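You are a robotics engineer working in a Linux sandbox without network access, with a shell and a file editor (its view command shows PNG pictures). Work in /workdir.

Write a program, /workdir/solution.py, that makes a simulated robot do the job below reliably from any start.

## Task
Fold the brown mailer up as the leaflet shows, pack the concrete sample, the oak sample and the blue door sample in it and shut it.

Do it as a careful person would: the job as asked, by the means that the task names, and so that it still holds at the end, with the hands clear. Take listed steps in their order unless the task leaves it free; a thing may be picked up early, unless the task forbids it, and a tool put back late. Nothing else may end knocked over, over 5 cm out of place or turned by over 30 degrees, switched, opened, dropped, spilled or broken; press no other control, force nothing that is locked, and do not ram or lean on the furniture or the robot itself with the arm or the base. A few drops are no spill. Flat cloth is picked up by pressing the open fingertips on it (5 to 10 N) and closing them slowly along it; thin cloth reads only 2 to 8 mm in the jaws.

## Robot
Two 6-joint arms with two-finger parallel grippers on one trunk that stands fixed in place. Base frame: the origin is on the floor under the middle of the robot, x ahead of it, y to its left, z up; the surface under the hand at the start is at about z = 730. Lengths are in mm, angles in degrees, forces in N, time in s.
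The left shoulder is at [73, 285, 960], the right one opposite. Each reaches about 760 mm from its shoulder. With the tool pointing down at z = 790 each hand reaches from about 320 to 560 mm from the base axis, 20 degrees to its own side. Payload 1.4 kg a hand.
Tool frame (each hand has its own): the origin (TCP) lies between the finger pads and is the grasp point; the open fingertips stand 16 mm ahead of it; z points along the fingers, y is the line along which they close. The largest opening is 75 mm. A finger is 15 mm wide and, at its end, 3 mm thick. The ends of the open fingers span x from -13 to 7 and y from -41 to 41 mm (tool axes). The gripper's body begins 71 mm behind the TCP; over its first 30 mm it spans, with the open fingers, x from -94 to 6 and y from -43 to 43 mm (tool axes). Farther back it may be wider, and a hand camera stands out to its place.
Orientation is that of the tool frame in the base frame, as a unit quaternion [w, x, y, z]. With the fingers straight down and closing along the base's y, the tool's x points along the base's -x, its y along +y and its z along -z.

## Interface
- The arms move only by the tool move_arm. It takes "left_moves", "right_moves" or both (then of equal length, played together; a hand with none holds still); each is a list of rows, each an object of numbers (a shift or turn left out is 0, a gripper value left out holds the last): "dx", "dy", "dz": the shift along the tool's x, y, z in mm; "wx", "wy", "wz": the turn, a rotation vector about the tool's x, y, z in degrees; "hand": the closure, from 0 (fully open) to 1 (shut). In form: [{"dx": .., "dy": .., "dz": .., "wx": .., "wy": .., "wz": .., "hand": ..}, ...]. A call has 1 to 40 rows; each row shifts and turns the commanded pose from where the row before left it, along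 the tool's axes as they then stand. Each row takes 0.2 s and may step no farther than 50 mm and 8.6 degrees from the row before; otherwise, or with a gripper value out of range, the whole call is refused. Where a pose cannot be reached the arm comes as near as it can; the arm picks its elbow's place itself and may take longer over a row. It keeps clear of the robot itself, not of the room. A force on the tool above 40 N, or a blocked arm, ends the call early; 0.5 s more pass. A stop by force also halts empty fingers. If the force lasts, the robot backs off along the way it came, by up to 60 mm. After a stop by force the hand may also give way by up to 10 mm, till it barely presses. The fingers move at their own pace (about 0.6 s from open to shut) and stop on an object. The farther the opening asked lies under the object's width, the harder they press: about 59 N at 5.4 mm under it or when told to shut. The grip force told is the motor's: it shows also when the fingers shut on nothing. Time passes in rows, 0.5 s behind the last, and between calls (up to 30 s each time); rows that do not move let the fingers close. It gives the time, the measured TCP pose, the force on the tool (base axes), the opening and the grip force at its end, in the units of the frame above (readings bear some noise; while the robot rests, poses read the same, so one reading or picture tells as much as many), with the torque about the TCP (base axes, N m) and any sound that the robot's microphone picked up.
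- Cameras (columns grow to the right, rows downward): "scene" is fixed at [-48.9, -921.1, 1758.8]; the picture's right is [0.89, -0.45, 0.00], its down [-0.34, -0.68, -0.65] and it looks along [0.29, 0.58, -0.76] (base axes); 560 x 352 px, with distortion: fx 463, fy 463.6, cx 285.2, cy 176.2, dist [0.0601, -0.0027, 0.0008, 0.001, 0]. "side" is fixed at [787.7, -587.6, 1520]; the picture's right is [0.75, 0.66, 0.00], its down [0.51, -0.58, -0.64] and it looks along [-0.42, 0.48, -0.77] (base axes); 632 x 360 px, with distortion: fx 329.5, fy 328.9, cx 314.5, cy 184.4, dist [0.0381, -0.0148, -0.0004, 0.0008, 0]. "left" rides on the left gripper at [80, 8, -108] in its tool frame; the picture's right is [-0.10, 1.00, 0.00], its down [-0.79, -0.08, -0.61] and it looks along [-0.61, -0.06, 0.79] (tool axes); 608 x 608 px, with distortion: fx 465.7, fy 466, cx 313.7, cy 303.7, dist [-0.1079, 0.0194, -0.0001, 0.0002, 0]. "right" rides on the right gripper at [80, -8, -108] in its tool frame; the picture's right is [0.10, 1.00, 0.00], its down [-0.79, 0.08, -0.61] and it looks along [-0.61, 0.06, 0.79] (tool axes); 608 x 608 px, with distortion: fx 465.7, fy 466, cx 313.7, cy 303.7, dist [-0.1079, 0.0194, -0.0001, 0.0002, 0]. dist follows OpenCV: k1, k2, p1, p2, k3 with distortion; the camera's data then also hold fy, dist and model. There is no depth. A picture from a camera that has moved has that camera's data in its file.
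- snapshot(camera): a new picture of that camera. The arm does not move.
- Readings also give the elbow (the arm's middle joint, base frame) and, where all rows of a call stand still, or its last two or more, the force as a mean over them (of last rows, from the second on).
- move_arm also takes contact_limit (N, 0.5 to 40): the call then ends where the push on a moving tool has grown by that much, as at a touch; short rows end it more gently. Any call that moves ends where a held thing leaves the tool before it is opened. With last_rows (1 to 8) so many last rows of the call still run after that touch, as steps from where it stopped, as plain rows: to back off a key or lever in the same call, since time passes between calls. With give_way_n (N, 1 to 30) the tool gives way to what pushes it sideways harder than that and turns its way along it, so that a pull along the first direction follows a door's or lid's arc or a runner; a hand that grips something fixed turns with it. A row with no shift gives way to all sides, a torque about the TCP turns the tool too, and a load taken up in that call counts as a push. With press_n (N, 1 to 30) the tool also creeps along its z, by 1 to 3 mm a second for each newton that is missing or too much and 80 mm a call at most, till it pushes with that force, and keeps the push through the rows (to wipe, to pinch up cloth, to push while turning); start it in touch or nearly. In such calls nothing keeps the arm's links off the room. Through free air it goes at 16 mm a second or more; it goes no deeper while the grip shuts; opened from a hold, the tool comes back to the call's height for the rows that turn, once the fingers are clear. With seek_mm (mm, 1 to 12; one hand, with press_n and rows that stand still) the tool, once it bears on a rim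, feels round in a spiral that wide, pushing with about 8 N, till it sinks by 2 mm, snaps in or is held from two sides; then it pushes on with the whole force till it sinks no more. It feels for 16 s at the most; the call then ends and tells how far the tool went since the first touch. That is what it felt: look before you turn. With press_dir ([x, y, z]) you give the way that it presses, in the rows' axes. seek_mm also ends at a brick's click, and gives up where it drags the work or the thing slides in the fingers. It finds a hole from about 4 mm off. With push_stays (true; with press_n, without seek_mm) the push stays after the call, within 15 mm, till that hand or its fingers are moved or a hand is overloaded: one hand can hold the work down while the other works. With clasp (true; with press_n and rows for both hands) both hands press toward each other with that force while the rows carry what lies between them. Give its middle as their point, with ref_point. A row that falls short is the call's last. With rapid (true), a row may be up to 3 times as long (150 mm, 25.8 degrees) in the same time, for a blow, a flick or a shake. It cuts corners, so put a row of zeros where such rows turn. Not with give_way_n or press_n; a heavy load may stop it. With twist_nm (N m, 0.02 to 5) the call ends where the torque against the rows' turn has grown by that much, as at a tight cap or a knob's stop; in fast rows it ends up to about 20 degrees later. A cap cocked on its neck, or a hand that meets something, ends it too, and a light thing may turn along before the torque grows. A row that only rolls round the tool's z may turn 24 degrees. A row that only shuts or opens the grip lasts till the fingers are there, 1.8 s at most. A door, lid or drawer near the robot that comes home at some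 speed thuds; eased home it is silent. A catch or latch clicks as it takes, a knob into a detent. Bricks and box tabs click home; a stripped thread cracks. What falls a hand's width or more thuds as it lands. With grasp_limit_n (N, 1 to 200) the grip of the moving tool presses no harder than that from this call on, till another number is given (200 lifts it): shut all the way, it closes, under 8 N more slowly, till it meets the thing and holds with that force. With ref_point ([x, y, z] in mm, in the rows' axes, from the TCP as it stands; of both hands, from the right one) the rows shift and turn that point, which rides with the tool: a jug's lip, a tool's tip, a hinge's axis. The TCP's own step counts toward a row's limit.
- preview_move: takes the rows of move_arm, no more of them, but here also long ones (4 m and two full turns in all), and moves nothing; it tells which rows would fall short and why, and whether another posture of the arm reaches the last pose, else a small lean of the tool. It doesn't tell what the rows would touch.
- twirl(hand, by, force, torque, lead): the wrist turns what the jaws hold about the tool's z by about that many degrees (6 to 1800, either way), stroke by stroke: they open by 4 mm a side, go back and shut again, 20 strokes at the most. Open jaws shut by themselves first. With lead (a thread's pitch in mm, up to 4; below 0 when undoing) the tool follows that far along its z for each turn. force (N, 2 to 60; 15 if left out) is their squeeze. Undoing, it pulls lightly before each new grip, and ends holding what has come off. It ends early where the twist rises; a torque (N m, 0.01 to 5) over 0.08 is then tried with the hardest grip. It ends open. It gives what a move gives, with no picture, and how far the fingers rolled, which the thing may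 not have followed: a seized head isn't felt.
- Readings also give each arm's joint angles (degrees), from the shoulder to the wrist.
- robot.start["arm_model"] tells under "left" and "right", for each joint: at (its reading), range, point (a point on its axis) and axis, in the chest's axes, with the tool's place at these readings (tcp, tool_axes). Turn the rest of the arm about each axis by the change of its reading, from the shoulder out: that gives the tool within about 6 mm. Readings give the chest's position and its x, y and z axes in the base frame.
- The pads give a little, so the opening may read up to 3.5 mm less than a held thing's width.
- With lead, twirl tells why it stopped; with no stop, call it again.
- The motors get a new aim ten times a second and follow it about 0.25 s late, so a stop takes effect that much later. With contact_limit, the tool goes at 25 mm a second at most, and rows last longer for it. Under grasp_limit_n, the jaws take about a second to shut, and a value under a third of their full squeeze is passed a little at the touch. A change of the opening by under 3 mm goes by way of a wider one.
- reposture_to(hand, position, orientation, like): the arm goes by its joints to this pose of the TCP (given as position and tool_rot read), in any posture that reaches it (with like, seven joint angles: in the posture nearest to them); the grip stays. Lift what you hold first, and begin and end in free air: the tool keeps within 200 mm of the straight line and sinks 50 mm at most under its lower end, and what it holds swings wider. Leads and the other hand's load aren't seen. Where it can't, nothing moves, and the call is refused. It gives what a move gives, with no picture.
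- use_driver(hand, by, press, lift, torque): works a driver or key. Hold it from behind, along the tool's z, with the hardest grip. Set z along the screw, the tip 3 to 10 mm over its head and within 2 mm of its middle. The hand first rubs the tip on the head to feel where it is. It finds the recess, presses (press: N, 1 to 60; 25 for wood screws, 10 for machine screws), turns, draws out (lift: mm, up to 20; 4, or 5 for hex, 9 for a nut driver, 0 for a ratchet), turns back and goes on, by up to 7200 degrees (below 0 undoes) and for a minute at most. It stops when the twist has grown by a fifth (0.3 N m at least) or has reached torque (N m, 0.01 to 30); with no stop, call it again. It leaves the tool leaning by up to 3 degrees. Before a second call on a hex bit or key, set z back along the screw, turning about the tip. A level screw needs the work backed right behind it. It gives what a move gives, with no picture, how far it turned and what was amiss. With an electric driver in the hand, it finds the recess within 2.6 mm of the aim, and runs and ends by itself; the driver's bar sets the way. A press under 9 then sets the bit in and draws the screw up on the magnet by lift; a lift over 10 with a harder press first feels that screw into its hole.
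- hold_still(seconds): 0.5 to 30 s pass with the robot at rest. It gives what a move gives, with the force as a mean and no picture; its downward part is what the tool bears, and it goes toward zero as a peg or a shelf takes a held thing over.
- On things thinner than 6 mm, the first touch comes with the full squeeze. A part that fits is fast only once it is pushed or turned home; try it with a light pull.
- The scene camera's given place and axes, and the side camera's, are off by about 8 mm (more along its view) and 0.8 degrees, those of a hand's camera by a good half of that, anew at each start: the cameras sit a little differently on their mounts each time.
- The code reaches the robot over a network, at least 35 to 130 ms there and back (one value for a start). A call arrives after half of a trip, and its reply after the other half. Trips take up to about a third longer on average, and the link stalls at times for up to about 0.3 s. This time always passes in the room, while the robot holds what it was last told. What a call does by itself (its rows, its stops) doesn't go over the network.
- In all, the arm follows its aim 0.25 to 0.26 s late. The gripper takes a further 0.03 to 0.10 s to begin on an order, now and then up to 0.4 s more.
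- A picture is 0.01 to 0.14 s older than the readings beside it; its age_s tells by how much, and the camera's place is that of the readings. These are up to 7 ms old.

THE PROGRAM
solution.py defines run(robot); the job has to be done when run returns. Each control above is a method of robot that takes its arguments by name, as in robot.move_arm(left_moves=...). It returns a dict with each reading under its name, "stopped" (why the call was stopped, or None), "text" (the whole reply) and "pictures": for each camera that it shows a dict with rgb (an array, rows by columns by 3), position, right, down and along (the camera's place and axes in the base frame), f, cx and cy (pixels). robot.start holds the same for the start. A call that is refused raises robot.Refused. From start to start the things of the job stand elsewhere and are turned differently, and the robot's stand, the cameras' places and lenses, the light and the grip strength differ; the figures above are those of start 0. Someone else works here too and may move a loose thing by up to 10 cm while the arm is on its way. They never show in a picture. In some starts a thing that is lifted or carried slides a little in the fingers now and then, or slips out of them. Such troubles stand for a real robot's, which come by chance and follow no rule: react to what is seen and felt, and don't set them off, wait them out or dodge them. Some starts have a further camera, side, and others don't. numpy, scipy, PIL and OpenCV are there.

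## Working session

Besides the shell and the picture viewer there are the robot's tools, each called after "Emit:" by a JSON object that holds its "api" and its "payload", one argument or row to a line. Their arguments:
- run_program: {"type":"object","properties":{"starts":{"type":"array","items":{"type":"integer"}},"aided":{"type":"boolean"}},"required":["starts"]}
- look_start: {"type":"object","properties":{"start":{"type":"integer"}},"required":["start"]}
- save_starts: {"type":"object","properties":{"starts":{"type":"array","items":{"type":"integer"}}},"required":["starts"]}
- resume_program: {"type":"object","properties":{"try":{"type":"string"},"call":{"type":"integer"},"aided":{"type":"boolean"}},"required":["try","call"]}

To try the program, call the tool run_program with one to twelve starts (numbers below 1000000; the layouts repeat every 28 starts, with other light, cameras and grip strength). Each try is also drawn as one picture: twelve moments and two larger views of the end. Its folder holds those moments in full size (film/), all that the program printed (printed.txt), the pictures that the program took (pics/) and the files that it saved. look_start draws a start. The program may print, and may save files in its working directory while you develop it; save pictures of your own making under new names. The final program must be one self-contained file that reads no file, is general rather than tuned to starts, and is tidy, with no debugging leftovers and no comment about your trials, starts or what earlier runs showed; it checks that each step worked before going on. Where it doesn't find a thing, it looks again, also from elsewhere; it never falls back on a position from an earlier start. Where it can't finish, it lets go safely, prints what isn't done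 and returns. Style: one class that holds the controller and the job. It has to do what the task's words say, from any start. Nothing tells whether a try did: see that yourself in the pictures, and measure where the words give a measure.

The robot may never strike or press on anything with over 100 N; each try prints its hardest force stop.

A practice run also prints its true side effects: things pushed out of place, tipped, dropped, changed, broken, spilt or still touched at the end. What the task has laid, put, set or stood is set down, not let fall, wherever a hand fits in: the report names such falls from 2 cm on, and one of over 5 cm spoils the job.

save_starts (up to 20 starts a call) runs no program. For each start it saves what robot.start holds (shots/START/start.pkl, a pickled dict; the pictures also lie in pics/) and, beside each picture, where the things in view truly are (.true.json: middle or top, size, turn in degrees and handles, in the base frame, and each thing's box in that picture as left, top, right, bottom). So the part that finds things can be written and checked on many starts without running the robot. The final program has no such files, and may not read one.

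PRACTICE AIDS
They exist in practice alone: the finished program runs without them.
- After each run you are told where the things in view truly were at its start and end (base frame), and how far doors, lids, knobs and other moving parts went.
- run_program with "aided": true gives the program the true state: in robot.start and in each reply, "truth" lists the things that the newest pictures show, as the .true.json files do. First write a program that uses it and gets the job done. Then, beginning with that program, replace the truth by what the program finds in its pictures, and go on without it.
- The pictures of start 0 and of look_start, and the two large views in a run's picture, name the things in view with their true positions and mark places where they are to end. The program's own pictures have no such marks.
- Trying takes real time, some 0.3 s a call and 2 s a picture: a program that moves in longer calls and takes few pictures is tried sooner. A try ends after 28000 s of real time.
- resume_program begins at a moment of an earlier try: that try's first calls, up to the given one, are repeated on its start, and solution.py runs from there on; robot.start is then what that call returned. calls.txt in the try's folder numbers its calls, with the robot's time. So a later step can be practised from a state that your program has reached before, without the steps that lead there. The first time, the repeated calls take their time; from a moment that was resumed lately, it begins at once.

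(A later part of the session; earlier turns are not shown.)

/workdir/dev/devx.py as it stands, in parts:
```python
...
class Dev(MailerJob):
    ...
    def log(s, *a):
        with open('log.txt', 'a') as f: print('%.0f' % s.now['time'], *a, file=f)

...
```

Emit:
{"api": "run_program", "payload": {
  "starts": [104,163,140,141,142,143,144,145],
  "aided": true
}}

```text
start 104: the program ran to its end; ended at 1335 s after 787 calls; force stops 0; side effects: none; picture: runs/089_start104/film.png
truly, at the start (base frame, mm): brown mailer middle [250.0, -352.0, 731.0], turned 139.0 degrees; concrete sample middle [272.0, 1.0, 738.0], turned -116.0 degrees; brown mailer inside top [248.0, -355.0, 733.0], turned 139.0 degrees; oak sample middle [385.0, -34.0, 738.0], turned -144.0 degrees; blue door sample middle [409.0, -147.0, 738.0], turned 61.0 degrees; soap pump flange middle [491.0, 181.0, 760.0], turned -135.0 degrees; brown mailer back wall middle [187.0, -427.0, 731.0], turned to -0.0 degrees (shut 90.0, open 0.0); brown mailer front wall middle [314.0, -278.0, 731.0], turned to 0.0 degrees (shut 90.0, open 0.0); brown mailer left outer wall middle [357.0, -443.0, 731.0], turned to 0.0 degrees (shut 90.0, open 0.0); spout bush middle [407.0, 124.0, 747.0], turned -135.0 degrees; brown mailer left back ear middle [285.0, -508.0, 731.0], turned to 0.0 degrees (shut 90.0, open 0.0); brown mailer right outer wall middle [144.0, -261.0, 731.0], turned to 0.0 degrees (shut 90.0, open 0.0); brown mailer left front ear middle [410.0, -362.0, 731.0], turned to -0.0 degrees (shut 90.0, open 0.0); soap pump middle [541.0, 131.0, 778.0], turned -135.0 degrees; brown mailer right back ear middle [91.0, -342.0, 731.0], turned to 0.0 degrees (shut 90.0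, open 0.0); brown mailer left wall top middle [387.0, -469.0, 731.0], turned to 0.0 degrees (shut 90.0, open 0.0)
truly, at the end (base frame, mm): brown mailer middle [439.0, -158.0, 731.0], turned -100.0 degrees; concrete sample middle [-49.0, -654.0, 738.0], turned -17.0 degrees; brown mailer inside top [443.0, -158.0, 733.0], turned -100.0 degrees; oak sample middle [60.0, -702.0, 738.0], turned 1.0 degrees; blue door sample middle [167.0, -683.0, 738.0], turned 16.0 degrees; brown mailer tuck flap middle [515.0, -171.0, 956.0], turned to 11.9 degrees (shut 90.0, open 0.0); brown mailer right lid wing middle [496.0, -288.0, 863.0], turned to -11.7 degrees (shut 90.0, open 0.0); brown mailer right front ear middle [364.0, -273.0, 767.0], turned to 17.3 degrees (shut 90.0, open 0.0); brown mailer right inner wall middle [405.0, -353.0, 768.0], turned to 61.8 degrees (shut 90.0, open 0.0); brown mailer lid middle [511.0, -170.0, 864.0], turned to -4.0 degrees (shut 90.0, open 0.0); spout bush middle [407.0, 124.0, 747.0], turned -135.0 degrees; brown mailer right back ear middle [458.0, -273.0, 768.0], turned to 66.8 degrees (shut 90.0, open 0.0); brown mailer front wall middle [378.0, -147.0, 768.0], turned to 88.3 degrees (shut 90.0, open 0.0); brown mailer right wall top middle [408.0, -335.0, 735.0], turned to 0.7 degrees (shut 90.0, open 0.0); brown mailer right outer wall middle [415.0, -295.0, 733.0], turned to 2.9 degrees (shut 90.0, open 0.0); brown mailer left wall top middle [457.0, -59.0, 805.0], turned to 86.7 degrees (shut 90.0, open 0.0)
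truly, parts that move: brown mailer back wall turns from 90 (shut) to 0 (open) degrees: -0 at the start, -0 to 87.6 on the way, 87.1 at the end; brown mailer front wall turns from 90 (shut) to 0 (open) degrees: 0 at the start, 0 to 145.9 on the way, 88.3 at the end; brown mailer left outer wall turns from 90 (shut) to 0 (open) degrees: 0 at the start, -0.1 to 90.4 on the way, 89.6 at the end; brown mailer left back ear turns from 90 (shut) to 0 (open) degrees: 0 at the start, -1.2 to 153.9 on the way, 89.5 at the end; brown mailer right outer wall turns from 90 (shut) to 0 (open) degrees: 0 at the start, -0.1 to 61.2 on the way, 2.9 at the end; brown mailer left front ear turns from 90 (shut) to 0 (open) degrees: -0 at the start, -25.5 to 149.1 on the way, 89.5 at the end; brown mailer right back ear turns from 90 (shut) to 0 (open) degrees: 0 at the start, -3.7 to 153.8 on the way, 66.8 at the end; brown mailer left wall top turns from 90 (shut) to 0 (open) degrees: 0 at the start, 0 to 94.4 on the way, 86.7 at the end
While I tried to move the samples out of the blank's way: stopped in row 15 (right hand): the held thing left the tool; the commanded pose is now the measured one
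The finger slipped off a flap's edge.
While I tried to roll the right side wall: its tabs did not click in
While I tried to roll the right side wall: its tabs did not click in
While I tried to roll the right side wall: its tabs did not click in
Stopped: I could not roll the right side wall. Not done: folding the mailer, packing the samples, shutting the mailer.
t1335 {'front': 88, 'Rfe': 17, 'Ro': 3, 'Lfe': 90, 'back': 87, 'Lo': 90, 'Rt': 1, 'Rbe': 67, 'Lt': 87, 'Li': 93, 'Ri': 62, 'Lbe': 90, 'Rw': -12, 'lid': -4, 'tuck': 12}

start 163: the program ran to its end; ended at 1540 s after 871 calls; force stops 0; side effects: none; picture: runs/089_start163/film.png
truly, at the start (base frame, mm): brown mailer middle [404.0, -186.0, 731.0], turned -155.0 degrees; concrete sample middle [251.0, 102.0, 738.0], turned -29.0 degrees; brown mailer inside top [406.0, -190.0, 733.0], turned -155.0 degrees; oak sample middle [550.0, 175.0, 738.0], turned -23.0 degrees; blue door sample middle [396.0, 81.0, 738.0], turned -168.0 degrees; brown mailer right front ear middle [248.0, -153.0, 731.0], turned to -0.0 degrees (shut 90.0, open 0.0); brown mailer front wall middle [363.0, -97.0, 731.0], turned to 0.0 degrees (shut 90.0, open 0.0); brown mailer right outer wall middle [278.0, -245.0, 731.0], turned to -0.0 degrees (shut 90.0, open 0.0); soap nozzle middle [411.0, 261.0, 742.0], turned 80.0 degrees; spout bush middle [250.0, 275.0, 747.0], turned -90.0 degrees; spout trim ring middle [320.0, 275.0, 736.0], turned -90.0 degrees; brown mailer right wall top middle [242.0, -262.0, 731.0], turned to 0.0 degrees (shut 90.0, open 0.0); brown mailer left front ear middle [479.0, -44.0, 731.0], turned to -0.0 degrees (shut 90.0, open 0.0); swivel spout middle [459.0, 337.0,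 842.0], turned 50.0 degrees; brown mailer right inner wall middle [206.0, -279.0, 731.0], turned to 0.0 degrees (shut 90.0, open 0.0); brown mailer right back ear middle [330.0, -328.0, 731.0], turned to 0.0 degrees (shut 90.0, open 0.0)
truly, at the end (base frame, mm): brown mailer middle [392.0, -45.0, 731.0], turned -90.0 degrees; concrete sample middle [391.0, -104.0, 741.0], turned 94.0 degrees; brown mailer inside top [396.0, -45.0, 733.0], turned -90.0 degrees; oak sample middle [377.0, 16.0, 741.0], turned -88.0 degrees; blue door sample middle [392.0, -45.0, 741.0], turned -90.0 degrees; brown mailer left wall top middle [391.0, 55.0, 805.0], turned to 84.2 degrees (shut 90.0, open 0.0); brown mailer left front ear middle [355.0, 55.0, 768.0], turned to 89.5 degrees (shut 90.0, open 0.0); brown mailer right wall top middle [392.0, -145.0, 805.0], turned to 83.5 degrees (shut 90.0, open 0.0); brown mailer left lid wing middle [393.0, 47.0, 775.0], turned to 89.6 degrees (shut 90.0, open 0.0); brown mailer left outer wall middle [391.0, 58.0, 768.0], turned to 89.7 degrees (shut 90.0, open 0.0); brown mailer left inner wall middle [391.0, 51.0, 769.0], turned to 95.2 degrees (shut 90.0, open 0.0); spout bush middle [250.0, 275.0, 747.0], turned -90.0 degrees; swivel spout middle [466.0, 350.0, 842.0], turned 65.0 degrees; brown mailer right front ear middle [356.0, -145.0, 768.0], turned to 89.5 degrees (shut 90.0, open 0.0); brown mailer lid middle [392.0, -45.0, 802.0], turned to 91.2 degrees (shut 90.0, open 0.0); brown mailer left back ear middle [424.0, 55.0, 766.0], turned to 89.6 degrees (shut 90.0, open 0.0)
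truly, parts that move: brown mailer right front ear turns from 90 (shut) to 0 (open) degrees: -0 at the start, -24.6 to 150.1 on the way, 89.5 at the end; brown mailer front wall turns from 90 (shut) to 0 (open) degrees: 0 at the start, -0.5 to 145.5 on the way, 86.3 at the end; brown mailer right outer wall turns from 90 (shut) to 0 (open) degrees: -0 at the start, -0.1 to 90.3 on the way, 89.7 at the end; brown mailer right wall top turns from 90 (shut) to 0 (open) degrees: 0 at the start, -0.1 to 98.3 on the way, 83.5 at the end; brown mailer left front ear turns from 90 (shut) to 0 (open) degrees: -0 at the start, -24.6 to 152.2 on the way, 89.5 at the end; brown mailer right inner wall turns from 90 (shut) to 0 (open) degrees: 0 at the start, -0.1 to 111.1 on the way, 95.9 at the end; brown mailer right back ear turns from 90 (shut) to 0 (open) degrees: 0 at the start, -1.3 to 153.7 on the way, 89.6 at the end; brown mailer right lid wing turns from 90 (shut) to 0 (open) degrees: 0 at the start, 0 to 172 on the way, 91.5 at the end
While I tried to move the samples out of the blank's way: the fingers missed the oak sample
DROP on blue [ 21.5 -14.4   0. ] {'name': 'concrete sample', 'centre': [375.0, 200.0, 754.0], 'size': [48.0, 75.0, 16.0], 'yaw': 81.0, 'tilt': 0, 'foot_top_z': [746.0, 762.0]} [360.0, 210.0, 738.0]
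While I tried to pack the samples: dropped
Another sample has come to lie on the blue one.
Another sample has come to lie on the blue one.
Another sample has come to lie on the blue one.
While I tried to pack the samples: the oak sample is not where it was
While I tried to pack the samples: the oak sample is not where it was
While I tried to pack the samples: the oak sample is not where it was
The mailer is folded, packed and shut.
t1540 {'front': 86, 'Lfe': 90, 'Rfe': 90, 'Rt': 84, 'Rbe': 90, 'Ro': 90, 'Ri': 96, 'Rw': 92, 'back': 91, 'Lo': 90, 'Lt': 84, 'Li': 95, 'Lbe': 90, 'lid': 91, 'tuck': 88, 'Lw': 90}

start 140: the program ran to its end; ended at 947 s after 541 calls; force stops 2, the hardest at 40 N; side effects: none; picture: runs/089_start140/film.png
truly, at the start (base frame, mm): brown mailer middle [299.0, -319.0, 731.0], turned -90.0 degrees; concrete sample middle [238.0, 81.0, 738.0], turned -58.0 degrees; brown mailer inside top [303.0, -319.0, 733.0], turned -90.0 degrees; oak sample middle [533.0, 192.0, 738.0], turned 119.0 degrees; blue door sample middle [241.0, -21.0, 738.0], turned -65.0 degrees; brown mailer left inner wall middle [299.0, -100.0, 731.0], turned to 0.0 degrees (shut 90.0, open 0.0); brown mailer left outer wall middle [299.0, -179.0, 731.0], turned to 0.0 degrees (shut 90.0, open 0.0); brown mailer back wall middle [397.0, -320.0, 731.0], turned to -0.0 degrees (shut 90.0, open 0.0); brown mailer left back ear middle [395.0, -192.0, 731.0], turned to 0.0 degrees (shut 90.0, open 0.0); brown mailer left wall top middle [299.0, -140.0, 731.0], turned to 0.0 degrees (shut 90.0, open 0.0); brown mailer front wall middle [201.0, -319.0, 731.0], turned to 0.0 degrees (shut 90.0, open 0.0); brown mailer left front ear middle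 [202.0, -192.0, 731.0], turned to -0.0 degrees (shut 90.0, open 0.0); brown mailer lid middle [493.0, -320.0, 731.0], turned to -0.0 degrees (shut 90.0, open 0.0); brown mailer left lid wing middle [493.0, -200.0, 731.0], turned to 0.0 degrees (shut 90.0, open 0.0); brown mailer right back ear middle [395.0, -447.0, 731.0], turned to 0.0 degrees (shut 90.0, open 0.0); brown mailer right outer wall middle [299.0, -459.0, 731.0], turned to 0.0 degrees (shut 90.0, open 0.0)
truly, at the end (base frame, mm): brown mailer middle [381.0, -43.0, 731.0], turned -90.0 degrees; concrete sample middle [494.0, 201.0, 752.0], turned 65.0 degrees; brown mailer inside top [385.0, -43.0, 733.0], turned -90.0 degrees; oak sample middle [354.0, 211.0, 738.0], turned 73.0 degrees; blue door sample middle [451.0, 209.0, 738.0], turned 77.0 degrees; brown mailer left lid wing middle [459.0, 76.0, 864.0], turned to 0.1 degrees (shut 90.0, open 0.0); brown mailer tuck flap middle [467.0, -43.0, 955.0], turned to 11.5 degrees (shut 90.0, open 0.0); brown mailer left wall top middle [381.0, 57.0, 805.0], turned to 81.1 degrees (shut 90.0, open 0.0); brown mailer right lid wing middle [458.0, -163.0, 864.0], turned to 0.1 degrees (shut 90.0, open 0.0); brown mailer left front ear middle [345.0, 57.0, 768.0], turned to 89.5 degrees (shut 90.0, open 0.0); brown mailer lid middle [458.0, -43.0, 863.0], turned to -4.6 degrees (shut 90.0, open 0.0); brown mailer left outer wall middle [381.0, 60.0, 768.0], turned to 89.6 degrees (shut 90.0, open 0.0); brown mailer left inner wall middle [381.0, 53.0, 770.0], turned to 98.3 degrees (shut 90.0, open 0.0); brown mailer right wall top middle [381.0, -144.0, 805.0], turned to 86.3 degrees (shut 90.0, open 0.0); brown mailer left back ear middle [418.0,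 57.0, 769.0], turned to 89.5 degrees (shut 90.0, open 0.0); swivel spout middle [409.0, 387.0, 842.0], turned 50.0 degrees
truly, parts that move: brown mailer left inner wall turns from 90 (shut) to 0 (open) degrees: 0 at the start, -0.1 to 112 on the way, 98.3 at the end; brown mailer left outer wall turns from 90 (shut) to 0 (open) degrees: 0 at the start, -0.1 to 90.4 on the way, 89.6 at the end; brown mailer back wall turns from 90 (shut) to 0 (open) degrees: -0 at the start, -0 to 85.4 on the way, 85.2 at the end; brown mailer left back ear turns from 90 (shut) to 0 (open) degrees: 0 at the start, -3.4 to 155.6 on the way, 89.5 at the end; brown mailer left wall top turns from 90 (shut) to 0 (open) degrees: 0 at the start, -0.9 to 95.4 on the way, 81.1 at the end; brown mailer front wall turns from 90 (shut) to 0 (open) degrees: 0 at the start, -0.1 to 147.4 on the way, 86.4 at the end; brown mailer left front ear turns from 90 (shut) to 0 (open) degrees: -0 at the start, -28.5 to 148.6 on the way, 89.5 at the end; brown mailer lid turns from 90 (shut) to 0 (open) degrees: -0 at the start, -19.9 to 24.8 on the way, -4.6 at the end
While I tried to move the mailer: stopped in row 7 (right hand): the force on the tool passed its limit at 40 N (the readings are from after the stop); the commanded pose is now the measured one
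While I tried to move the mailer: stopped in row 31 (right hand): the force on the tool passed its limit at 40 N (the readings are from after the stop); the commanded pose is now the measured one
DROP on blue [44.3 -8.9  0. ] {'name': 'concrete sample', 'centre': [494.0, 201.0, 752.0], 'size': [48.0, 75.0, 16.0], 'yaw': 65.0, 'tilt': 21, 'foot_top_z': [730.0, 774.0]} [451.0, 209.0, 738.0]
While I tried to pack the samples: dropped
Stopped: the concrete sample is not in sight. Not done: packing the samples, shutting the mailer.
t947 {'Li': 98, 'Lt': 81, 'Lo': 90, 'Lfe': 90, 'Lbe': 90, 'front': 86, 'back': 85, 'Ro': 90, 'Rfe': 90, 'lid': -5, 'Rbe': 90, 'tuck': 12, 'Rt': 86, 'Ri': 93}

start 141: the program ran to its end; ended at 1308 s after 728 calls; force stops 2, the hardest at 46 N; side effects: none; picture: runs/089_start141/film.png
truly, at the start (base frame, mm): brown mailer middle [300.0, -241.0, 731.0], turned -83.0 degrees; concrete sample middle [301.0, 103.0, 738.0], turned 117.0 degrees; brown mailer inside top [304.0, -241.0, 733.0], turned -83.0 degrees; oak sample middle [421.0, 29.0, 738.0], turned 101.0 degrees; blue door sample middle [414.0, 224.0, 738.0], turned 171.0 degrees; brown mailer left inner wall middle [274.0, -24.0, 731.0], turned to 0.0 degrees (shut 90.0, open 0.0); brown mailer back wall middle [398.0, -229.0, 731.0], turned to 0.0 degrees (shut 90.0, open 0.0); brown mailer left wall top middle [278.0, -63.0, 731.0], turned to 0.0 degrees (shut 90.0, open 0.0); brown mailer left back ear middle [381.0, -103.0, 731.0], turned to 0.0 degrees (shut 90.0, open 0.0); brown mailer left outer wall middle [283.0, -102.0, 731.0], turned to 0.0 degrees (shut 90.0, open 0.0); brown mailer front wall middle [203.0, -253.0, 731.0], turned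 to -0.0 degrees (shut 90.0, open 0.0); brown mailer lid middle [493.0, -217.0, 731.0], turned to 0.0 degrees (shut 90.0, open 0.0); brown mailer left front ear middle [189.0, -126.0, 731.0], turned to 0.0 degrees (shut 90.0, open 0.0); brown mailer right back ear middle [412.0, -356.0, 731.0], turned to 0.0 degrees (shut 90.0, open 0.0); brown mailer right outer wall middle [318.0, -380.0, 731.0], turned to 0.0 degrees (shut 90.0, open 0.0); brown mailer left lid wing middle [479.0, -99.0, 731.0], turned to 0.0 degrees (shut 90.0, open 0.0)
truly, at the end (base frame, mm): brown mailer middle [391.0, -42.0, 731.0], turned -90.0 degrees; concrete sample middle [390.0, -101.0, 741.0], turned 95.0 degrees; brown mailer inside top [395.0, -42.0, 733.0], turned -90.0 degrees; oak sample middle [391.0, 18.0, 741.0], turned 86.0 degrees; blue door sample middle [384.0, -43.0, 741.0], turned 90.0 degrees; brown mailer left wall top middle [391.0, 58.0, 805.0], turned to 81.5 degrees (shut 90.0, open 0.0); brown mailer left front ear middle [355.0, 58.0, 768.0], turned to 89.5 degrees (shut 90.0, open 0.0); brown mailer left lid wing middle [392.0, 51.0, 775.0], turned to 89.2 degrees (shut 90.0, open 0.0); brown mailer right wall top middle [391.0, -142.0, 805.0], turned to 83.4 degrees (shut 90.0, open 0.0); brown mailer left outer wall middle [391.0, 62.0, 768.0], turned to 89.7 degrees (shut 90.0, open 0.0); brown mailer left inner wall middle [391.0, 55.0, 770.0], turned to 97.9 degrees (shut 90.0, open 0.0); brown mailer lid middle [391.0, -42.0, 802.0], turned to 91.2 degrees (shut 90.0, open 0.0); brown mailer left back ear middle [424.0, 58.0, 766.0], turned to 89.6 degrees (shut 90.0, open 0.0); brown mailer right front ear middle [355.0, -142.0, 768.0], turned to 89.5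 degrees (shut 90.0, open 0.0); brown mailer front wall middle [327.0, -42.0, 768.0], turned to 86.4 degrees (shut 90.0, open 0.0); swivel spout middle [442.0, 375.0, 842.0], turned 28.0 degrees
truly, parts that move: brown mailer left inner wall turns from 90 (shut) to 0 (open) degrees: 0 at the start, 0 to 112.5 on the way, 97.9 at the end; brown mailer back wall turns from 90 (shut) to 0 (open) degrees: 0 at the start, 0 to 91.1 on the way, 91 at the end; brown mailer left wall top turns from 90 (shut) to 0 (open) degrees: 0 at the start, -0.8 to 97.8 on the way, 81.5 at the end; brown mailer left back ear turns from 90 (shut) to 0 (open) degrees: 0 at the start, -3.9 to 154.7 on the way, 89.6 at the end; brown mailer left outer wall turns from 90 (shut) to 0 (open) degrees: 0 at the start, -0.1 to 90.4 on the way, 89.7 at the end; brown mailer front wall turns from 90 (shut) to 0 (open) degrees: -0 at the start, -0 to 145.2 on the way, 86.4 at the end; brown mailer lid turns from 90 (shut) to 0 (open) degrees: 0 at the start, -20.7 to 91.2 on the way, 91.2 at the end; brown mailer left front ear turns from 90 (shut) to 0 (open) degrees: 0 at the start, -23.7 to 150.7 on the way, 89.5 at the end
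While I tried to move the samples out of the blank's way: stopped in row 9 (left hand): the held thing left the tool; the commanded pose is now the measured one
DROP on oak [35.2 -1.5  0. ] {'name': 'concrete sample', 'centre': [576.0, 201.0, 754.0], 'size': [48.0, 75.0, 16.0], 'yaw': 73.0, 'tilt': 0, 'foot_top_z': [746.0, 762.0]} [550.0, 196.0, 738.0]
While I tried to pack the samples: dropped
While I tried to pack the samples: stopped in row 6 (left hand): the force on the tool passed its limit at 42 N (the readings are from after the stop); the commanded pose is now the measured one
The mailer is folded, packed and shut.
t1307 {'Li': 98, 'Lt': 82, 'Lo': 90, 'Lbe': 90, 'Lw': 89, 'Lfe': 90, 'Ro': 90, 'Rfe': 90, 'front': 86, 'Rt': 83, 'Rbe': 90, 'back': 91, 'Ri': 96, 'lid': 91, 'tuck': 88, 'Rw': 92}

start 142: the program ran to its end; ended at 1187 s after 684 calls; force stops 0; side effects: none; picture: runs/089_start142/film.png
truly, at the start (base frame, mm): brown mailer middle [371.0, -163.0, 731.0], turned -134.0 degrees; concrete sample middle [338.0, 134.0, 738.0], turned -70.0 degrees; brown mailer inside top [374.0, -166.0, 733.0], turned -134.0 degrees; oak sample middle [457.0, 250.0, 738.0], turned 119.0 degrees; blue door sample middle [453.0, 146.0, 738.0], turned -57.0 degrees; brown mailer front wall middle [300.0, -95.0, 731.0], turned to 0.0 degrees (shut 90.0, open 0.0); brown mailer back wall middle [441.0, -231.0, 731.0], turned to -0.0 degrees (shut 90.0, open 0.0); brown mailer left outer wall middle [468.0, -62.0, 731.0], turned to 0.0 degrees (shut 90.0, open 0.0); brown mailer right outer wall middle [274.0, -264.0, 731.0], turned to -0.0 degrees (shut 90.0, open 0.0); brown mailer left front ear middle [390.0, -4.0, 731.0], turned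 to -0.0 degrees (shut 90.0, open 0.0); brown mailer right front ear middle [213.0, -188.0, 731.0], turned to -0.0 degrees (shut 90.0, open 0.0); brown mailer left back ear middle [529.0, -138.0, 731.0], turned to 0.0 degrees (shut 90.0, open 0.0); brown mailer right back ear middle [352.0, -322.0, 731.0], turned to 0.0 degrees (shut 90.0, open 0.0); brown mailer left wall top middle [495.0, -33.0, 731.0], turned to 0.0 degrees (shut 90.0, open 0.0); brown mailer right wall top middle [246.0, -293.0, 731.0], turned to 0.0 degrees (shut 90.0, open 0.0); brown mailer lid middle [511.0, -298.0, 731.0], turned to -0.0 degrees (shut 90.0, open 0.0)
truly, at the end (base frame, mm): brown mailer middle [400.0, -42.0, 731.0], turned -91.0 degrees; concrete sample middle [399.0, -99.0, 741.0], turned -87.0 degrees; brown mailer inside top [404.0, -42.0, 733.0], turned -91.0 degrees; oak sample middle [401.0, 20.0, 741.0], turned 84.0 degrees; blue door sample middle [402.0, -41.0, 741.0], turned -91.0 degrees; brown mailer left wall top middle [402.0, 58.0, 805.0], turned to 81.1 degrees (shut 90.0, open 0.0); brown mailer left front ear middle [366.0, 59.0, 768.0], turned to 89.5 degrees (shut 90.0, open 0.0); brown mailer right wall top middle [399.0, -142.0, 805.0], turned to 82.6 degrees (shut 90.0, open 0.0); brown mailer left lid wing middle [403.0, 50.0, 775.0], turned to 89.2 degrees (shut 90.0, open 0.0); brown mailer left outer wall middle [402.0, 61.0, 768.0], turned to 89.7 degrees (shut 90.0, open 0.0); brown mailer left inner wall middle [402.0, 54.0, 770.0], turned to 98.2 degrees (shut 90.0, open 0.0); brown mailer lid middle [400.0, -42.0, 802.0], turned to 91.2 degrees (shut 90.0, open 0.0); brown mailer right front ear middle [363.0, -142.0, 768.0], turned to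 89.5 degrees (shut 90.0, open 0.0); brown mailer left back ear middle [435.0, 58.0, 766.0], turned to 89.6 degrees (shut 90.0, open 0.0); brown mailer front wall middle [336.0, -41.0, 768.0], turned to 86.3 degrees (shut 90.0, open 0.0); brown mailer tuck flap middle [341.0, -41.0, 767.0], turned to 88.4 degrees (shut 90.0, open 0.0)
truly, parts that move: brown mailer front wall turns from 90 (shut) to 0 (open) degrees: 0 at the start, -0.1 to 143.5 on the way, 86.3 at the end; brown mailer back wall turns from 90 (shut) to 0 (open) degrees: -0 at the start, -0 to 91.1 on the way, 91 at the end; brown mailer left outer wall turns from 90 (shut) to 0 (open) degrees: 0 at the start, -0.2 to 90.3 on the way, 89.7 at the end; brown mailer right outer wall turns from 90 (shut) to 0 (open) degrees: -0 at the start, -0.1 to 90.4 on the way, 89.7 at the end; brown mailer left front ear turns from 90 (shut) to 0 (open) degrees: -0 at the start, -19.1 to 150.2 on the way, 89.5 at the end; brown mailer right front ear turns from 90 (shut) to 0 (open) degrees: -0 at the start, -19.1 to 148.6 on the way, 89.5 at the end; brown mailer left back ear turns from 90 (shut) to 0 (open) degrees: 0 at the start, -3 to 151.4 on the way, 89.6 at the end; brown mailer right back ear turns from 90 (shut) to 0 (open) degrees: 0 at the start, -1.2 to 152.7 on the way, 89.6 at the end
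While I tried to move the samples out of the blank's way: stopped in row 9 (left hand): the held thing left the tool; the commanded pose is now the measured one
The finger slipped off a flap's edge.
DROP on oak [-47.1  -2.2   0. ] {'name': 'concrete sample', 'centre': [394.0, 258.0, 749.0], 'size': [48.0, 75.0, 16.0], 'yaw': -96.0, 'tilt': 17, 'foot_top_z': [730.0, 767.0]} [457.0, 250.0, 738.0]
While I tried to pack the samples: dropped
The mailer is folded, packed and shut.
t1186 {'front': 86, 'back': 91, 'Lo': 90, 'Ro': 90, 'Lfe': 90, 'Rfe': 90, 'Lbe': 90, 'Rbe': 90, 'Lt': 81, 'Rt': 83, 'lid': 91, 'Ri': 97, 'Rw': 91, 'Li': 98, 'Lw': 89, 'tuck': 88}

start 143: the program ran to its end; ended at 1017 s after 556 calls; force stops 1, the hardest at 40 N; side effects: none; picture: runs/089_start143/film.png
truly, at the start (base frame, mm): brown mailer middle [388.0, -143.0, 731.0], turned -88.0 degrees; concrete sample middle [453.0, 296.0, 738.0], turned 178.0 degrees; brown mailer inside top [392.0, -142.0, 733.0], turned -88.0 degrees; oak sample middle [617.0, 293.0, 738.0], turned -176.0 degrees; blue door sample middle [530.0, 110.0, 738.0], turned -57.0 degrees; brown mailer front wall middle [290.0, -145.0, 731.0], turned to 0.0 degrees (shut 90.0, open 0.0); brown mailer left front ear middle [287.0, -18.0, 731.0], turned to -0.0 degrees (shut 90.0, open 0.0); brown mailer left outer wall middle [383.0, -3.0, 731.0], turned to 0.0 degrees (shut 90.0, open 0.0); brown mailer left wall top middle [382.0, 37.0, 731.0], turned to 0.0 degrees (shut 90.0, open 0.0); brown mailer back wall middle [486.0, -140.0, 731.0], turned to -0.0 degrees (shut 90.0, open 0.0); brown mailer left back ear middle [480.0, -12.0, 731.0], turned to 0.0 degrees (shut 90.0, open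 0.0); brown mailer left inner wall middle [381.0, 77.0, 731.0], turned to 0.0 degrees (shut 90.0, open 0.0); soap pump flange middle [370.0, 525.0, 760.0], turned -90.0 degrees; brown mailer right front ear middle [295.0, -273.0, 731.0], turned to -0.0 degrees (shut 90.0, open 0.0); spout bush middle [350.0, 425.0, 747.0], turned -90.0 degrees; brown mailer right outer wall middle [392.0, -282.0, 731.0], turned to -0.0 degrees (shut 90.0, open 0.0)
truly, at the end (base frame, mm): brown mailer middle [387.0, -42.0, 731.0], turned -91.0 degrees; concrete sample middle [406.0, 194.0, 749.0], turned 74.0 degrees; brown mailer inside top [391.0, -42.0, 733.0], turned -91.0 degrees; oak sample middle [575.0, 182.0, 738.0], turned 77.0 degrees; blue door sample middle [353.0, 208.0, 738.0], turned -107.0 degrees; brown mailer left lid wing middle [466.0, 77.0, 863.0], turned to 0.1 degrees (shut 90.0, open 0.0); brown mailer tuck flap middle [473.0, -43.0, 955.0], turned to 12.3 degrees (shut 90.0, open 0.0); brown mailer left wall top middle [388.0, 58.0, 805.0], turned to 81.4 degrees (shut 90.0, open 0.0); brown mailer right lid wing middle [463.0, -162.0, 863.0], turned to 0.1 degrees (shut 90.0, open 0.0); brown mailer left front ear middle [352.0, 59.0, 768.0], turned to 89.5 degrees (shut 90.0, open 0.0); brown mailer right wall top middle [386.0, -142.0, 805.0], turned to 85.1 degrees (shut 90.0, open 0.0); brown mailer left outer wall middle [388.0, 62.0, 768.0], turned to 89.6 degrees (shut 90.0, open 0.0); brown mailer left inner wall middle [388.0, 54.0, 770.0], turned to 97.9 degrees (shut 90.0, open 0.0); brown mailer lid middle [465.0, -43.0, 863.0], turned to -4.7 degrees (shut 90.0, open 0.0); brown mailer right front ear middle [350.0, -142.0, 768.0], turned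 to 89.5 degrees (shut 90.0, open 0.0); brown mailer left back ear middle [425.0, 58.0, 769.0], turned to 89.5 degrees (shut 90.0, open 0.0)
truly, parts that move: brown mailer front wall turns from 90 (shut) to 0 (open) degrees: 0 at the start, -0.1 to 147.3 on the way, 86.4 at the end; brown mailer left front ear turns from 90 (shut) to 0 (open) degrees: -0 at the start, -28.2 to 145.9 on the way, 89.5 at the end; brown mailer left outer wall turns from 90 (shut) to 0 (open) degrees: 0 at the start, -0.1 to 90.3 on the way, 89.6 at the end; brown mailer left wall top turns from 90 (shut) to 0 (open) degrees: 0 at the start, -0.9 to 95.6 on the way, 81.4 at the end; brown mailer back wall turns from 90 (shut) to 0 (open) degrees: -0 at the start, -0 to 85.3 on the way, 85.2 at the end; brown mailer left back ear turns from 90 (shut) to 0 (open) degrees: 0 at the start, -3.7 to 153.7 on the way, 89.5 at the end; brown mailer left inner wall turns from 90 (shut) to 0 (open) degrees: 0 at the start, 0 to 110.7 on the way, 97.9 at the end; brown mailer right front ear turns from 90 (shut) to 0 (open) degrees: -0 at the start, -28.2 to 151.3 on the way, 89.5 at the end
DROP on blue [ 34.4 -15.1   0. ] {'name': 'concrete sample', 'centre': [375.0, 196.0, 754.0], 'size': [48.0, 75.0, 16.0], 'yaw': 82.0, 'tilt': 0, 'foot_top_z': [746.0, 762.0]} [358.0, 207.0, 738.0]
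While I tried to pack the samples: dropped
Another sample has come to lie on the blue one.
While I tried to pack the samples: stopped in row 6 (left hand): the force on the tool passed its limit at 40 N (the readings are from after the stop); the commanded pose is now the measured one
While I tried to pack the samples: the concrete sample is not in sight
Stopped: the concrete sample is not in sight. Not done: packing the samples, shutting the mailer.
t1017 {'front': 86, 'Lfe': 90, 'Lo': 90, 'Lt': 81, 'back': 85, 'Lbe': 90, 'Li': 98, 'Rfe': 90, 'Ro': 90, 'Rbe': 90, 'Rt': 85, 'Ri': 94, 'lid': -5, 'tuck': 12}

start 144: the program ran to its end; ended at 908 s after 528 calls; force stops 1, the hardest at 40 N; side effects: concrete sample was let fall 2 cm into its place; picture: runs/089_start144/film.png
truly, at the start (base frame, mm): brown mailer middle [307.0, -159.0, 731.0], turned -109.0 degrees; concrete sample middle [397.0, 180.0, 738.0], turned 155.0 degrees; brown mailer inside top [311.0, -161.0, 733.0], turned -109.0 degrees; oak sample middle [273.0, 120.0, 738.0], turned 178.0 degrees; blue door sample middle [256.0, 253.0, 738.0], turned -64.0 degrees; brown mailer left inner wall middle [377.0, 48.0, 731.0], turned to 0.0 degrees (shut 90.0, open 0.0); brown mailer left wall top middle [365.0, 11.0, 731.0], turned to 0.0 degrees (shut 90.0, open 0.0); brown mailer left outer wall middle [352.0, -27.0, 731.0], turned to 0.0 degrees (shut 90.0, open 0.0); brown mailer left front ear middle [256.0, -7.0, 731.0], turned to -0.0 degrees (shut 90.0, open 0.0); brown mailer front wall middle [214.0, -128.0, 731.0], turned to 0.0 degrees (shut 90.0, open 0.0); soap nozzle middle [411.0, 361.0, 742.0], turned 80.0 degrees; spout trim ring middle [320.0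, 375.0, 736.0], turned -90.0 degrees; brown mailer left back ear middle [439.0, -70.0, 731.0], turned to 0.0 degrees (shut 90.0, open 0.0); swivel spout middle [459.0, 437.0, 842.0], turned 50.0 degrees; spout bush middle [250.0, 375.0, 747.0], turned -90.0 degrees; brown mailer right front ear middle [174.0, -249.0, 731.0], turned to -0.0 degrees (shut 90.0, open 0.0)
truly, at the end (base frame, mm): brown mailer middle [365.0, -97.0, 731.0], turned -86.0 degrees; concrete sample middle [375.0, 140.0, 754.0], turned 76.0 degrees; brown mailer inside top [369.0, -97.0, 733.0], turned -86.0 degrees; oak sample middle [550.0, 194.0, 738.0], turned -103.0 degrees; blue door sample middle [390.0, 143.0, 738.0], turned -103.0 degrees; brown mailer right lid wing middle [449.0, -211.0, 864.0], turned to 0.1 degrees (shut 90.0, open 0.0); brown mailer left lid wing middle [432.0, 27.0, 864.0], turned to 1.5 degrees (shut 90.0, open 0.0); brown mailer tuck flap middle [448.0, -91.0, 956.0], turned to 11.7 degrees (shut 90.0, open 0.0); brown mailer right wall top middle [372.0, -197.0, 805.0], turned to 83.4 degrees (shut 90.0, open 0.0); brown mailer left wall top middle [358.0, 3.0, 805.0], turned to 82.4 degrees (shut 90.0, open 0.0); brown mailer right front ear middle [336.0, -199.0, 768.0], turned to 89.5 degrees (shut 90.0, open 0.0); brown mailer right outer wall middle [372.0, -200.0, 768.0], turned to 89.6 degrees (shut 90.0, open 0.0); brown mailer left front ear middle [322.0, 0.0, 768.0], turned to 89.5 degrees (shut 90.0, open 0.0); brown mailer right inner wall middle [372.0, -193.0, 769.0], turned to 96.0 degrees (shut 90.0, open 0.0); brown mailer lid middle [441.0, -92.0, 864.0], turned to -4.5 degrees (shut 90.0, open 0.0); brown mailer left outer wall middle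 [358.0, 6.0, 768.0], turned to 89.6 degrees (shut 90.0, open 0.0)
truly, parts that move: brown mailer left inner wall turns from 90 (shut) to 0 (open) degrees: 0 at the start, 0 to 111 on the way, 96.9 at the end; brown mailer left wall top turns from 90 (shut) to 0 (open) degrees: 0 at the start, -1 to 98.6 on the way, 82.4 at the end; brown mailer left outer wall turns from 90 (shut) to 0 (open) degrees: 0 at the start, -0.1 to 90.3 on the way, 89.6 at the end; brown mailer left front ear turns from 90 (shut) to 0 (open) degrees: -0 at the start, -27.5 to 148.4 on the way, 89.5 at the end; brown mailer front wall turns from 90 (shut) to 0 (open) degrees: 0 at the start, -0.1 to 146.5 on the way, 86.5 at the end; brown mailer left back ear turns from 90 (shut) to 0 (open) degrees: 0 at the start, -3.8 to 155.1 on the way, 89.5 at the end; brown mailer right front ear turns from 90 (shut) to 0 (open) degrees: -0 at the start, -27.5 to 150.3 on the way, 89.5 at the end; brown mailer right outer wall turns from 90 (shut) to 0 (open) degrees: -0 at the start, -0.1 to 90.3 on the way, 89.6 at the end
While I tried to move the mailer: stopped in row 15 (right hand): the force on the tool passed its limit at 40 N (the readings are from after the stop); the commanded pose is now the measured one
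DROP on blue [-5.   0.7  0. ] {'name': 'concrete sample', 'centre': [442.0, 211.0, 754.0], 'size': [48.0, 75.0, 16.0], 'yaw': 77.0, 'tilt': 0, 'foot_top_z': [746.0, 762.0]} [455.0, 212.0, 738.0]
While I tried to pack the samples: dropped
Another sample has come to lie on the blue one.
While I tried to pack the samples: the blue sample is not in sight
Stopped: the blue sample is not in sight. Not done: packing the samples, shutting the mailer.
t908 {'Li': 97, 'Lt': 82, 'Lo': 90, 'Lfe': 90, 'Lbe': 90, 'Ro': 90, 'Rt': 83, 'Ri': 96, 'Rbe': 90, 'Rfe': 90, 'back': 86, 'front': 86, 'Lw': 2, 'lid': -4, 'tuck': 12}

start 145: the program ran to its end; ended at 1287 s after 749 calls; force stops 0; side effects: none; picture: runs/089_start145/film.png
truly, at the start (base frame, mm): brown mailer middle [262.0, -132.0, 731.0], turned -101.0 degrees; concrete sample middle [279.0, 171.0, 738.0], turned -28.0 degrees; brown mailer inside top [266.0, -132.0, 733.0], turned -101.0 degrees; oak sample middle [193.0, 134.0, 738.0], turned -168.0 degrees; blue door sample middle [443.0, 108.0, 738.0], turned -116.0 degrees; brown mailer back wall middle [358.0, -150.0, 731.0], turned to -0.0 degrees (shut 90.0, open 0.0); brown mailer right back ear middle [333.0, -275.0, 731.0], turned to 0.0 degrees (shut 90.0, open 0.0); brown mailer left inner wall middle [302.0, 84.0, 731.0], turned to 0.0 degrees (shut 90.0, open 0.0); brown mailer lid middle [453.0, -167.0, 731.0], turned to -0.0 degrees (shut 90.0, open 0.0); brown mailer left wall top middle [295.0, 45.0, 731.0], turned to 0.0 degrees (shut 90.0, open 0.0); brown mailer right lid wing middle [431.0, -285.0, 731.0], turned to 0.0 degrees (shut 90.0, open 0.0); brown mailer right outer wall middle [236.0, -269.0, 731.0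], turned to 0.0 degrees (shut 90.0, open 0.0); brown mailer left outer wall middle [287.0, 6.0, 731.0], turned to 0.0 degrees (shut 90.0, open 0.0); brown mailer left back ear middle [380.0, -24.0, 731.0], turned to 0.0 degrees (shut 90.0, open 0.0); brown mailer right wall top middle [229.0, -309.0, 731.0], turned to 0.0 degrees (shut 90.0, open 0.0); brown mailer left lid wing middle [475.0, -50.0, 731.0], turned to 0.0 degrees (shut 90.0, open 0.0)
truly, at the end (base frame, mm): brown mailer middle [390.0, -42.0, 731.0], turned -90.0 degrees; concrete sample middle [391.0, -102.0, 741.0], turned -89.0 degrees; brown mailer inside top [394.0, -42.0, 733.0], turned -90.0 degrees; oak sample middle [385.0, 17.0, 741.0], turned -95.0 degrees; blue door sample middle [388.0, -43.0, 741.0], turned -92.0 degrees; brown mailer left wall top middle [390.0, 58.0, 805.0], turned to 81.4 degrees (shut 90.0, open 0.0); brown mailer left front ear middle [354.0, 58.0, 768.0], turned to 89.5 degrees (shut 90.0, open 0.0); brown mailer left lid wing middle [392.0, 50.0, 775.0], turned to 90.7 degrees (shut 90.0, open 0.0); brown mailer left outer wall middle [391.0, 62.0, 768.0], turned to 89.7 degrees (shut 90.0, open 0.0); brown mailer left inner wall middle [390.0, 55.0, 770.0], turned to 98.0 degrees (shut 90.0, open 0.0); brown mailer right wall top middle [389.0, -142.0, 805.0], turned to 83.4 degrees (shut 90.0, open 0.0); brown mailer lid middle [390.0, -42.0, 802.0], turned to 91.2 degrees (shut 90.0, open 0.0); brown mailer left back ear middle [424.0, 58.0, 766.0], turned to 89.6 degrees (shut 90.0, open 0.0); brown mailer right front ear middle [353.0, -142.0, 768.0], turned to 89.5 degrees (shut 90.0, open 0.0); brown mailer front wall middle [326.0, -41.0, 768.0],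 turned to 86.1 degrees (shut 90.0, open 0.0); brown mailer tuck flap middle [331.0, -41.0, 767.0], turned to 88.4 degrees (shut 90.0, open 0.0)
truly, parts that move: brown mailer back wall turns from 90 (shut) to 0 (open) degrees: -0 at the start, -0 to 91.1 on the way, 91 at the end; brown mailer right back ear turns from 90 (shut) to 0 (open) degrees: 0 at the start, -1.3 to 154.1 on the way, 89.6 at the end; brown mailer left inner wall turns from 90 (shut) to 0 (open) degrees: 0 at the start, 0 to 110.8 on the way, 98 at the end; brown mailer lid turns from 90 (shut) to 0 (open) degrees: -0 at the start, -20.9 to 91.2 on the way, 91.2 at the end; brown mailer left wall top turns from 90 (shut) to 0 (open) degrees: 0 at the start, -0.8 to 97.2 on the way, 81.4 at the end; brown mailer right lid wing turns from 90 (shut) to 0 (open) degrees: 0 at the start, 0 to 172 on the way, 91.9 at the end; brown mailer right outer wall turns from 90 (shut) to 0 (open) degrees: 0 at the start, -0.1 to 90.4 on the way, 89.7 at the end; brown mailer left outer wall turns from 90 (shut) to 0 (open) degrees: 0 at the start, -0.1 to 90.4 on the way, 89.7 at the end
DROP on blue [-20.    7.7   0. ] {'name': 'concrete sample', 'centre': [411.0, 232.0, 751.0], 'size': [48.0, 75.0, 16.0], 'yaw': -107.0, 'tilt': 21, 'foot_top_z': [730.0, 773.0]} [453.0, 214.0, 738.0]
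While I tried to pack the samples: dropped
While I tried to pack the samples: a pose was out of reach
While I tried to pack the samples: a pose was out of reach
The mailer is folded, packed and shut.
t1287 {'Li': 98, 'Lt': 81, 'Lo': 90, 'Lbe': 90, 'Lw': 91, 'Lfe': 90, 'Rt': 83, 'Ro': 90, 'Ri': 96, 'Rbe': 90, 'Rfe': 90, 'Rw': 92, 'lid': 91, 'back': 91, 'tuck': 88, 'front': 86}
```

```bash
cd /workdir/runs; awk '/STEP roll the right/{p=1} p' 089_start104/log.txt | cut -c1-170 | sed -n 9,36p;  python - <<'EOF'
import glob,re
for f in sorted(glob.glob('08[89]_*/log.txt')):
    L=open(f).read().split('\n'); out=[]; st={}
    for i,l in enumerate(L):
        if 'LOOK' in l: off=re.search(r'off \[(.*?)\]',l).group(1).split()
        if 'roll_side>slip_under ' in l and 'slip_under ' in L[i-1]+L[i-2] and 'fly' not in L[i-1]:
            s='L' if ' l(' in l else 'R'
            out.append('%s a%d off%s %s%s'%(s,sum(st.get(s+k,0) for k in 'oti'),off[1],re.search(r'F\(.*?\)',l).group(0),' STOP' if 'stopped' in l else ''))
        if 'LOOK' not in l:
            for k,v in re.findall(r'(\w+)=(-?\d+)',l): st[k]=int(v)
    print(f[:12],*out,sep=' | ')
EOF
```

```text
1078    look>park>watch_from r(-123 -174 330) e(-0 1 -2) F(-0 0 0) w75  
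1078 LOOK 38 [ 462.8 -162.7  -13.5] off [-1.2 -2.7 -0.5] n [0.2] front=87+0 back=85-0 Lt=82+13 Li=97-4 Ri=24-11 Rw=-12+12 lid=-4-4 tuck=12+6
1078 STEP move the mailer
1081    carry>fly r(-69 -55 112) e(-2 1 -2) F(1 0 2) w49 box(-1 -3 -0)  
1082    carry r(-65 -28 43) e(-1 -0 -1) F(-1 -0 0) w49  
1083    carry r(-64 -28 43) e(-0 -0 -1) F(0 0 1) w2  
1087    carry r(-84 -31 43) e(-1 -2 -1) F(1 -1 0) w2 box(-21 -5 -0)  
1088    carry r(-63 -28 44) e(1 0 -0) F(-0 -1 1) w49 box(-0 -4 -1)  
1090    carry>lift_off r(-67 -54 109) e(-0 -0 0) F(-0 1 -1) w49  
1092    look>park>watch_from r(-125 -176 332) e(-2 -1 1) F(0 0 -1) w75  
1093 LOOK 39 [ 443.3 -160.2  -13.4] off [-0.6 -3.  -0.6] n [0.2] front=87+0 back=85-0 Lt=82+13 Li=97-4 Ri=24-11 Rw=-12+12 lid=-4-4 tuck=12+6
1096    hold_box>straddle>fly l(-58 98 102) e(-1 -1 0) F(2 -2 -0) w40  
1098    hold_box>straddle l(10 101 22) e(-0 1 0) F(-3 2 1) w40  
1099    hold_box>brace l(10 99 21) e(-0 -0 -0) F(-2 2 1) w20 Lt=83 
1100    hold_box>brace l(6 99 15) e(-4 -0 -5) F(-1 0 21) w9 box(-1 -3 0) Lt=85 Li=96 
1100 LOOK 40 [ 444.3 -159.8  -13. ] off [-1.6 -3.6  0. ] n [0.4] front=87-0 back=85-1 Lt=85+11 Ri=24-11 Lbe=90-2 Rw=-12+12 lid=-4-1 tuck=12+6
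1104    roll_side>slip_under>fly r(-0 -267 49) e(-0 1 1) F(-1 1 2) w0  
1105    roll_side>slip_under r(-0 -267 12) e(-0 -1 0) F(-0 -0 2) w0  
1106    roll_side>slip_under r(-1 -241 4) e(-1 -1 -0) F(1 -1 -1) w0 Li=95 
1108    roll_side>steer>glide r(0 -238 23) e(0 -1 -1) F(2 -3 -1) w0 Ro=3 Ri=25 
1111    roll_side>steer>glide r(4 -215 76) e(-0 -2 -2) F(1 -2 -2) w0 tilt1 Ro=14 Rt=7 Ri=38 
1113    roll_side>steer>glide r(8 -164 112) e(-0 2 2) F(3 -3 -1) w0 tilt1 Ro=37 Rt=11 Ri=48 
1115    roll_side>steer>glide r(8 -122 115) e(-2 4 3) F(0 -2 2) w0 Ro=52 Rt=13 Lt=86 Ri=61 
1117    roll_side>steer>glide r(10 -101 103) e(-3 1 -2) F(0 -1 1) w6 Ro=61 Rt=12 Ri=75 
1118    roll_side>steer>glide r(11 -97 90) e(-4 -0 -3) F(-2 -1 2) w32 Ro=50 Rt=13 Ri=101 
1120    roll_side>steer>glide r(21 -90 86) e(5 -2 5) F(-9 -7 15) w40 box(4 -0 2) Rfe=91 Ro=48 Rt=12 Rbe=95 Li=94 Ri=108 
1121    roll_side>steer>glide r(44 -84 82) e(28 -3 18) F(0 -3 12) w46 box(6 1 4)  
1123    roll_side>steer>glide r(44 -84 72) e(30 -4 22) F(1 -4 19) w46  
088_start104 | L a16 off2.7 F(-3 6 4) | R a13 off-3.4 F(0 -5 2)
088_start151 | R a16 off-3.7 F(1 -3 0) | L a15 off-4.2 F(1 5 4)
088_start153 | R a16 off3.7 F(2 -3 -2) | L a15 off3.7 F(1 1 0)
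088_start159 | R a16 off1.3 F(0 -7 5) | L a16 off2.4 F(-1 6 3)
088_start160 | L a15 off6.2 F(-0 3 3) | R a17 off-0.1 F(2 -1 -1)
088_start163 | R a16 off-2.9 F(3 -2 -1) | L a16 off-1.5 F(2 1 -1)
088_start188 | L a16 off1.8 F(-2 3 1) | R a13 off-3.6 F(1 -6 2)
088_start48/ | L a15 off2.6 F(2 3 -1) | R a16 off-2.5 F(0 -2 -1)
089_start104 | L a14 off2.5 F(2 6 2) | R a25 off-3.6 F(1 -1 -1) | R a67 off-5.1 F(1 -1 -1) | R a64 off-3.4 F(2 -2 -2)
089_start140 | R a17 off-2.6 F(1 -5 2) | L a15 off-1.1 F(-2 3 3)
089_start141 | R a16 off-3.9 F(1 -6 2) | L a15 off1.4 F(1 2 -0)
089_start142 | R a16 off-0.5 F(1 -2 0) | L a15 off1.2 F(0 2 1)
089_start143 | R a16 off-2. F(2 -4 1) | L a16 off-0. F(-1 2 2)
089_start144 | R a16 off-0.7 F(0 0 0) | L a14 off3.1 F(-1 2 2)
089_start145 | R a16 off2.7 F(1 -3 -2) | L a17 off3.5 F(0 2 1)
089_start163 | R a16 off-3.1 F(0 -4 1) | L a15 off-1. F(-1 1 1)
```

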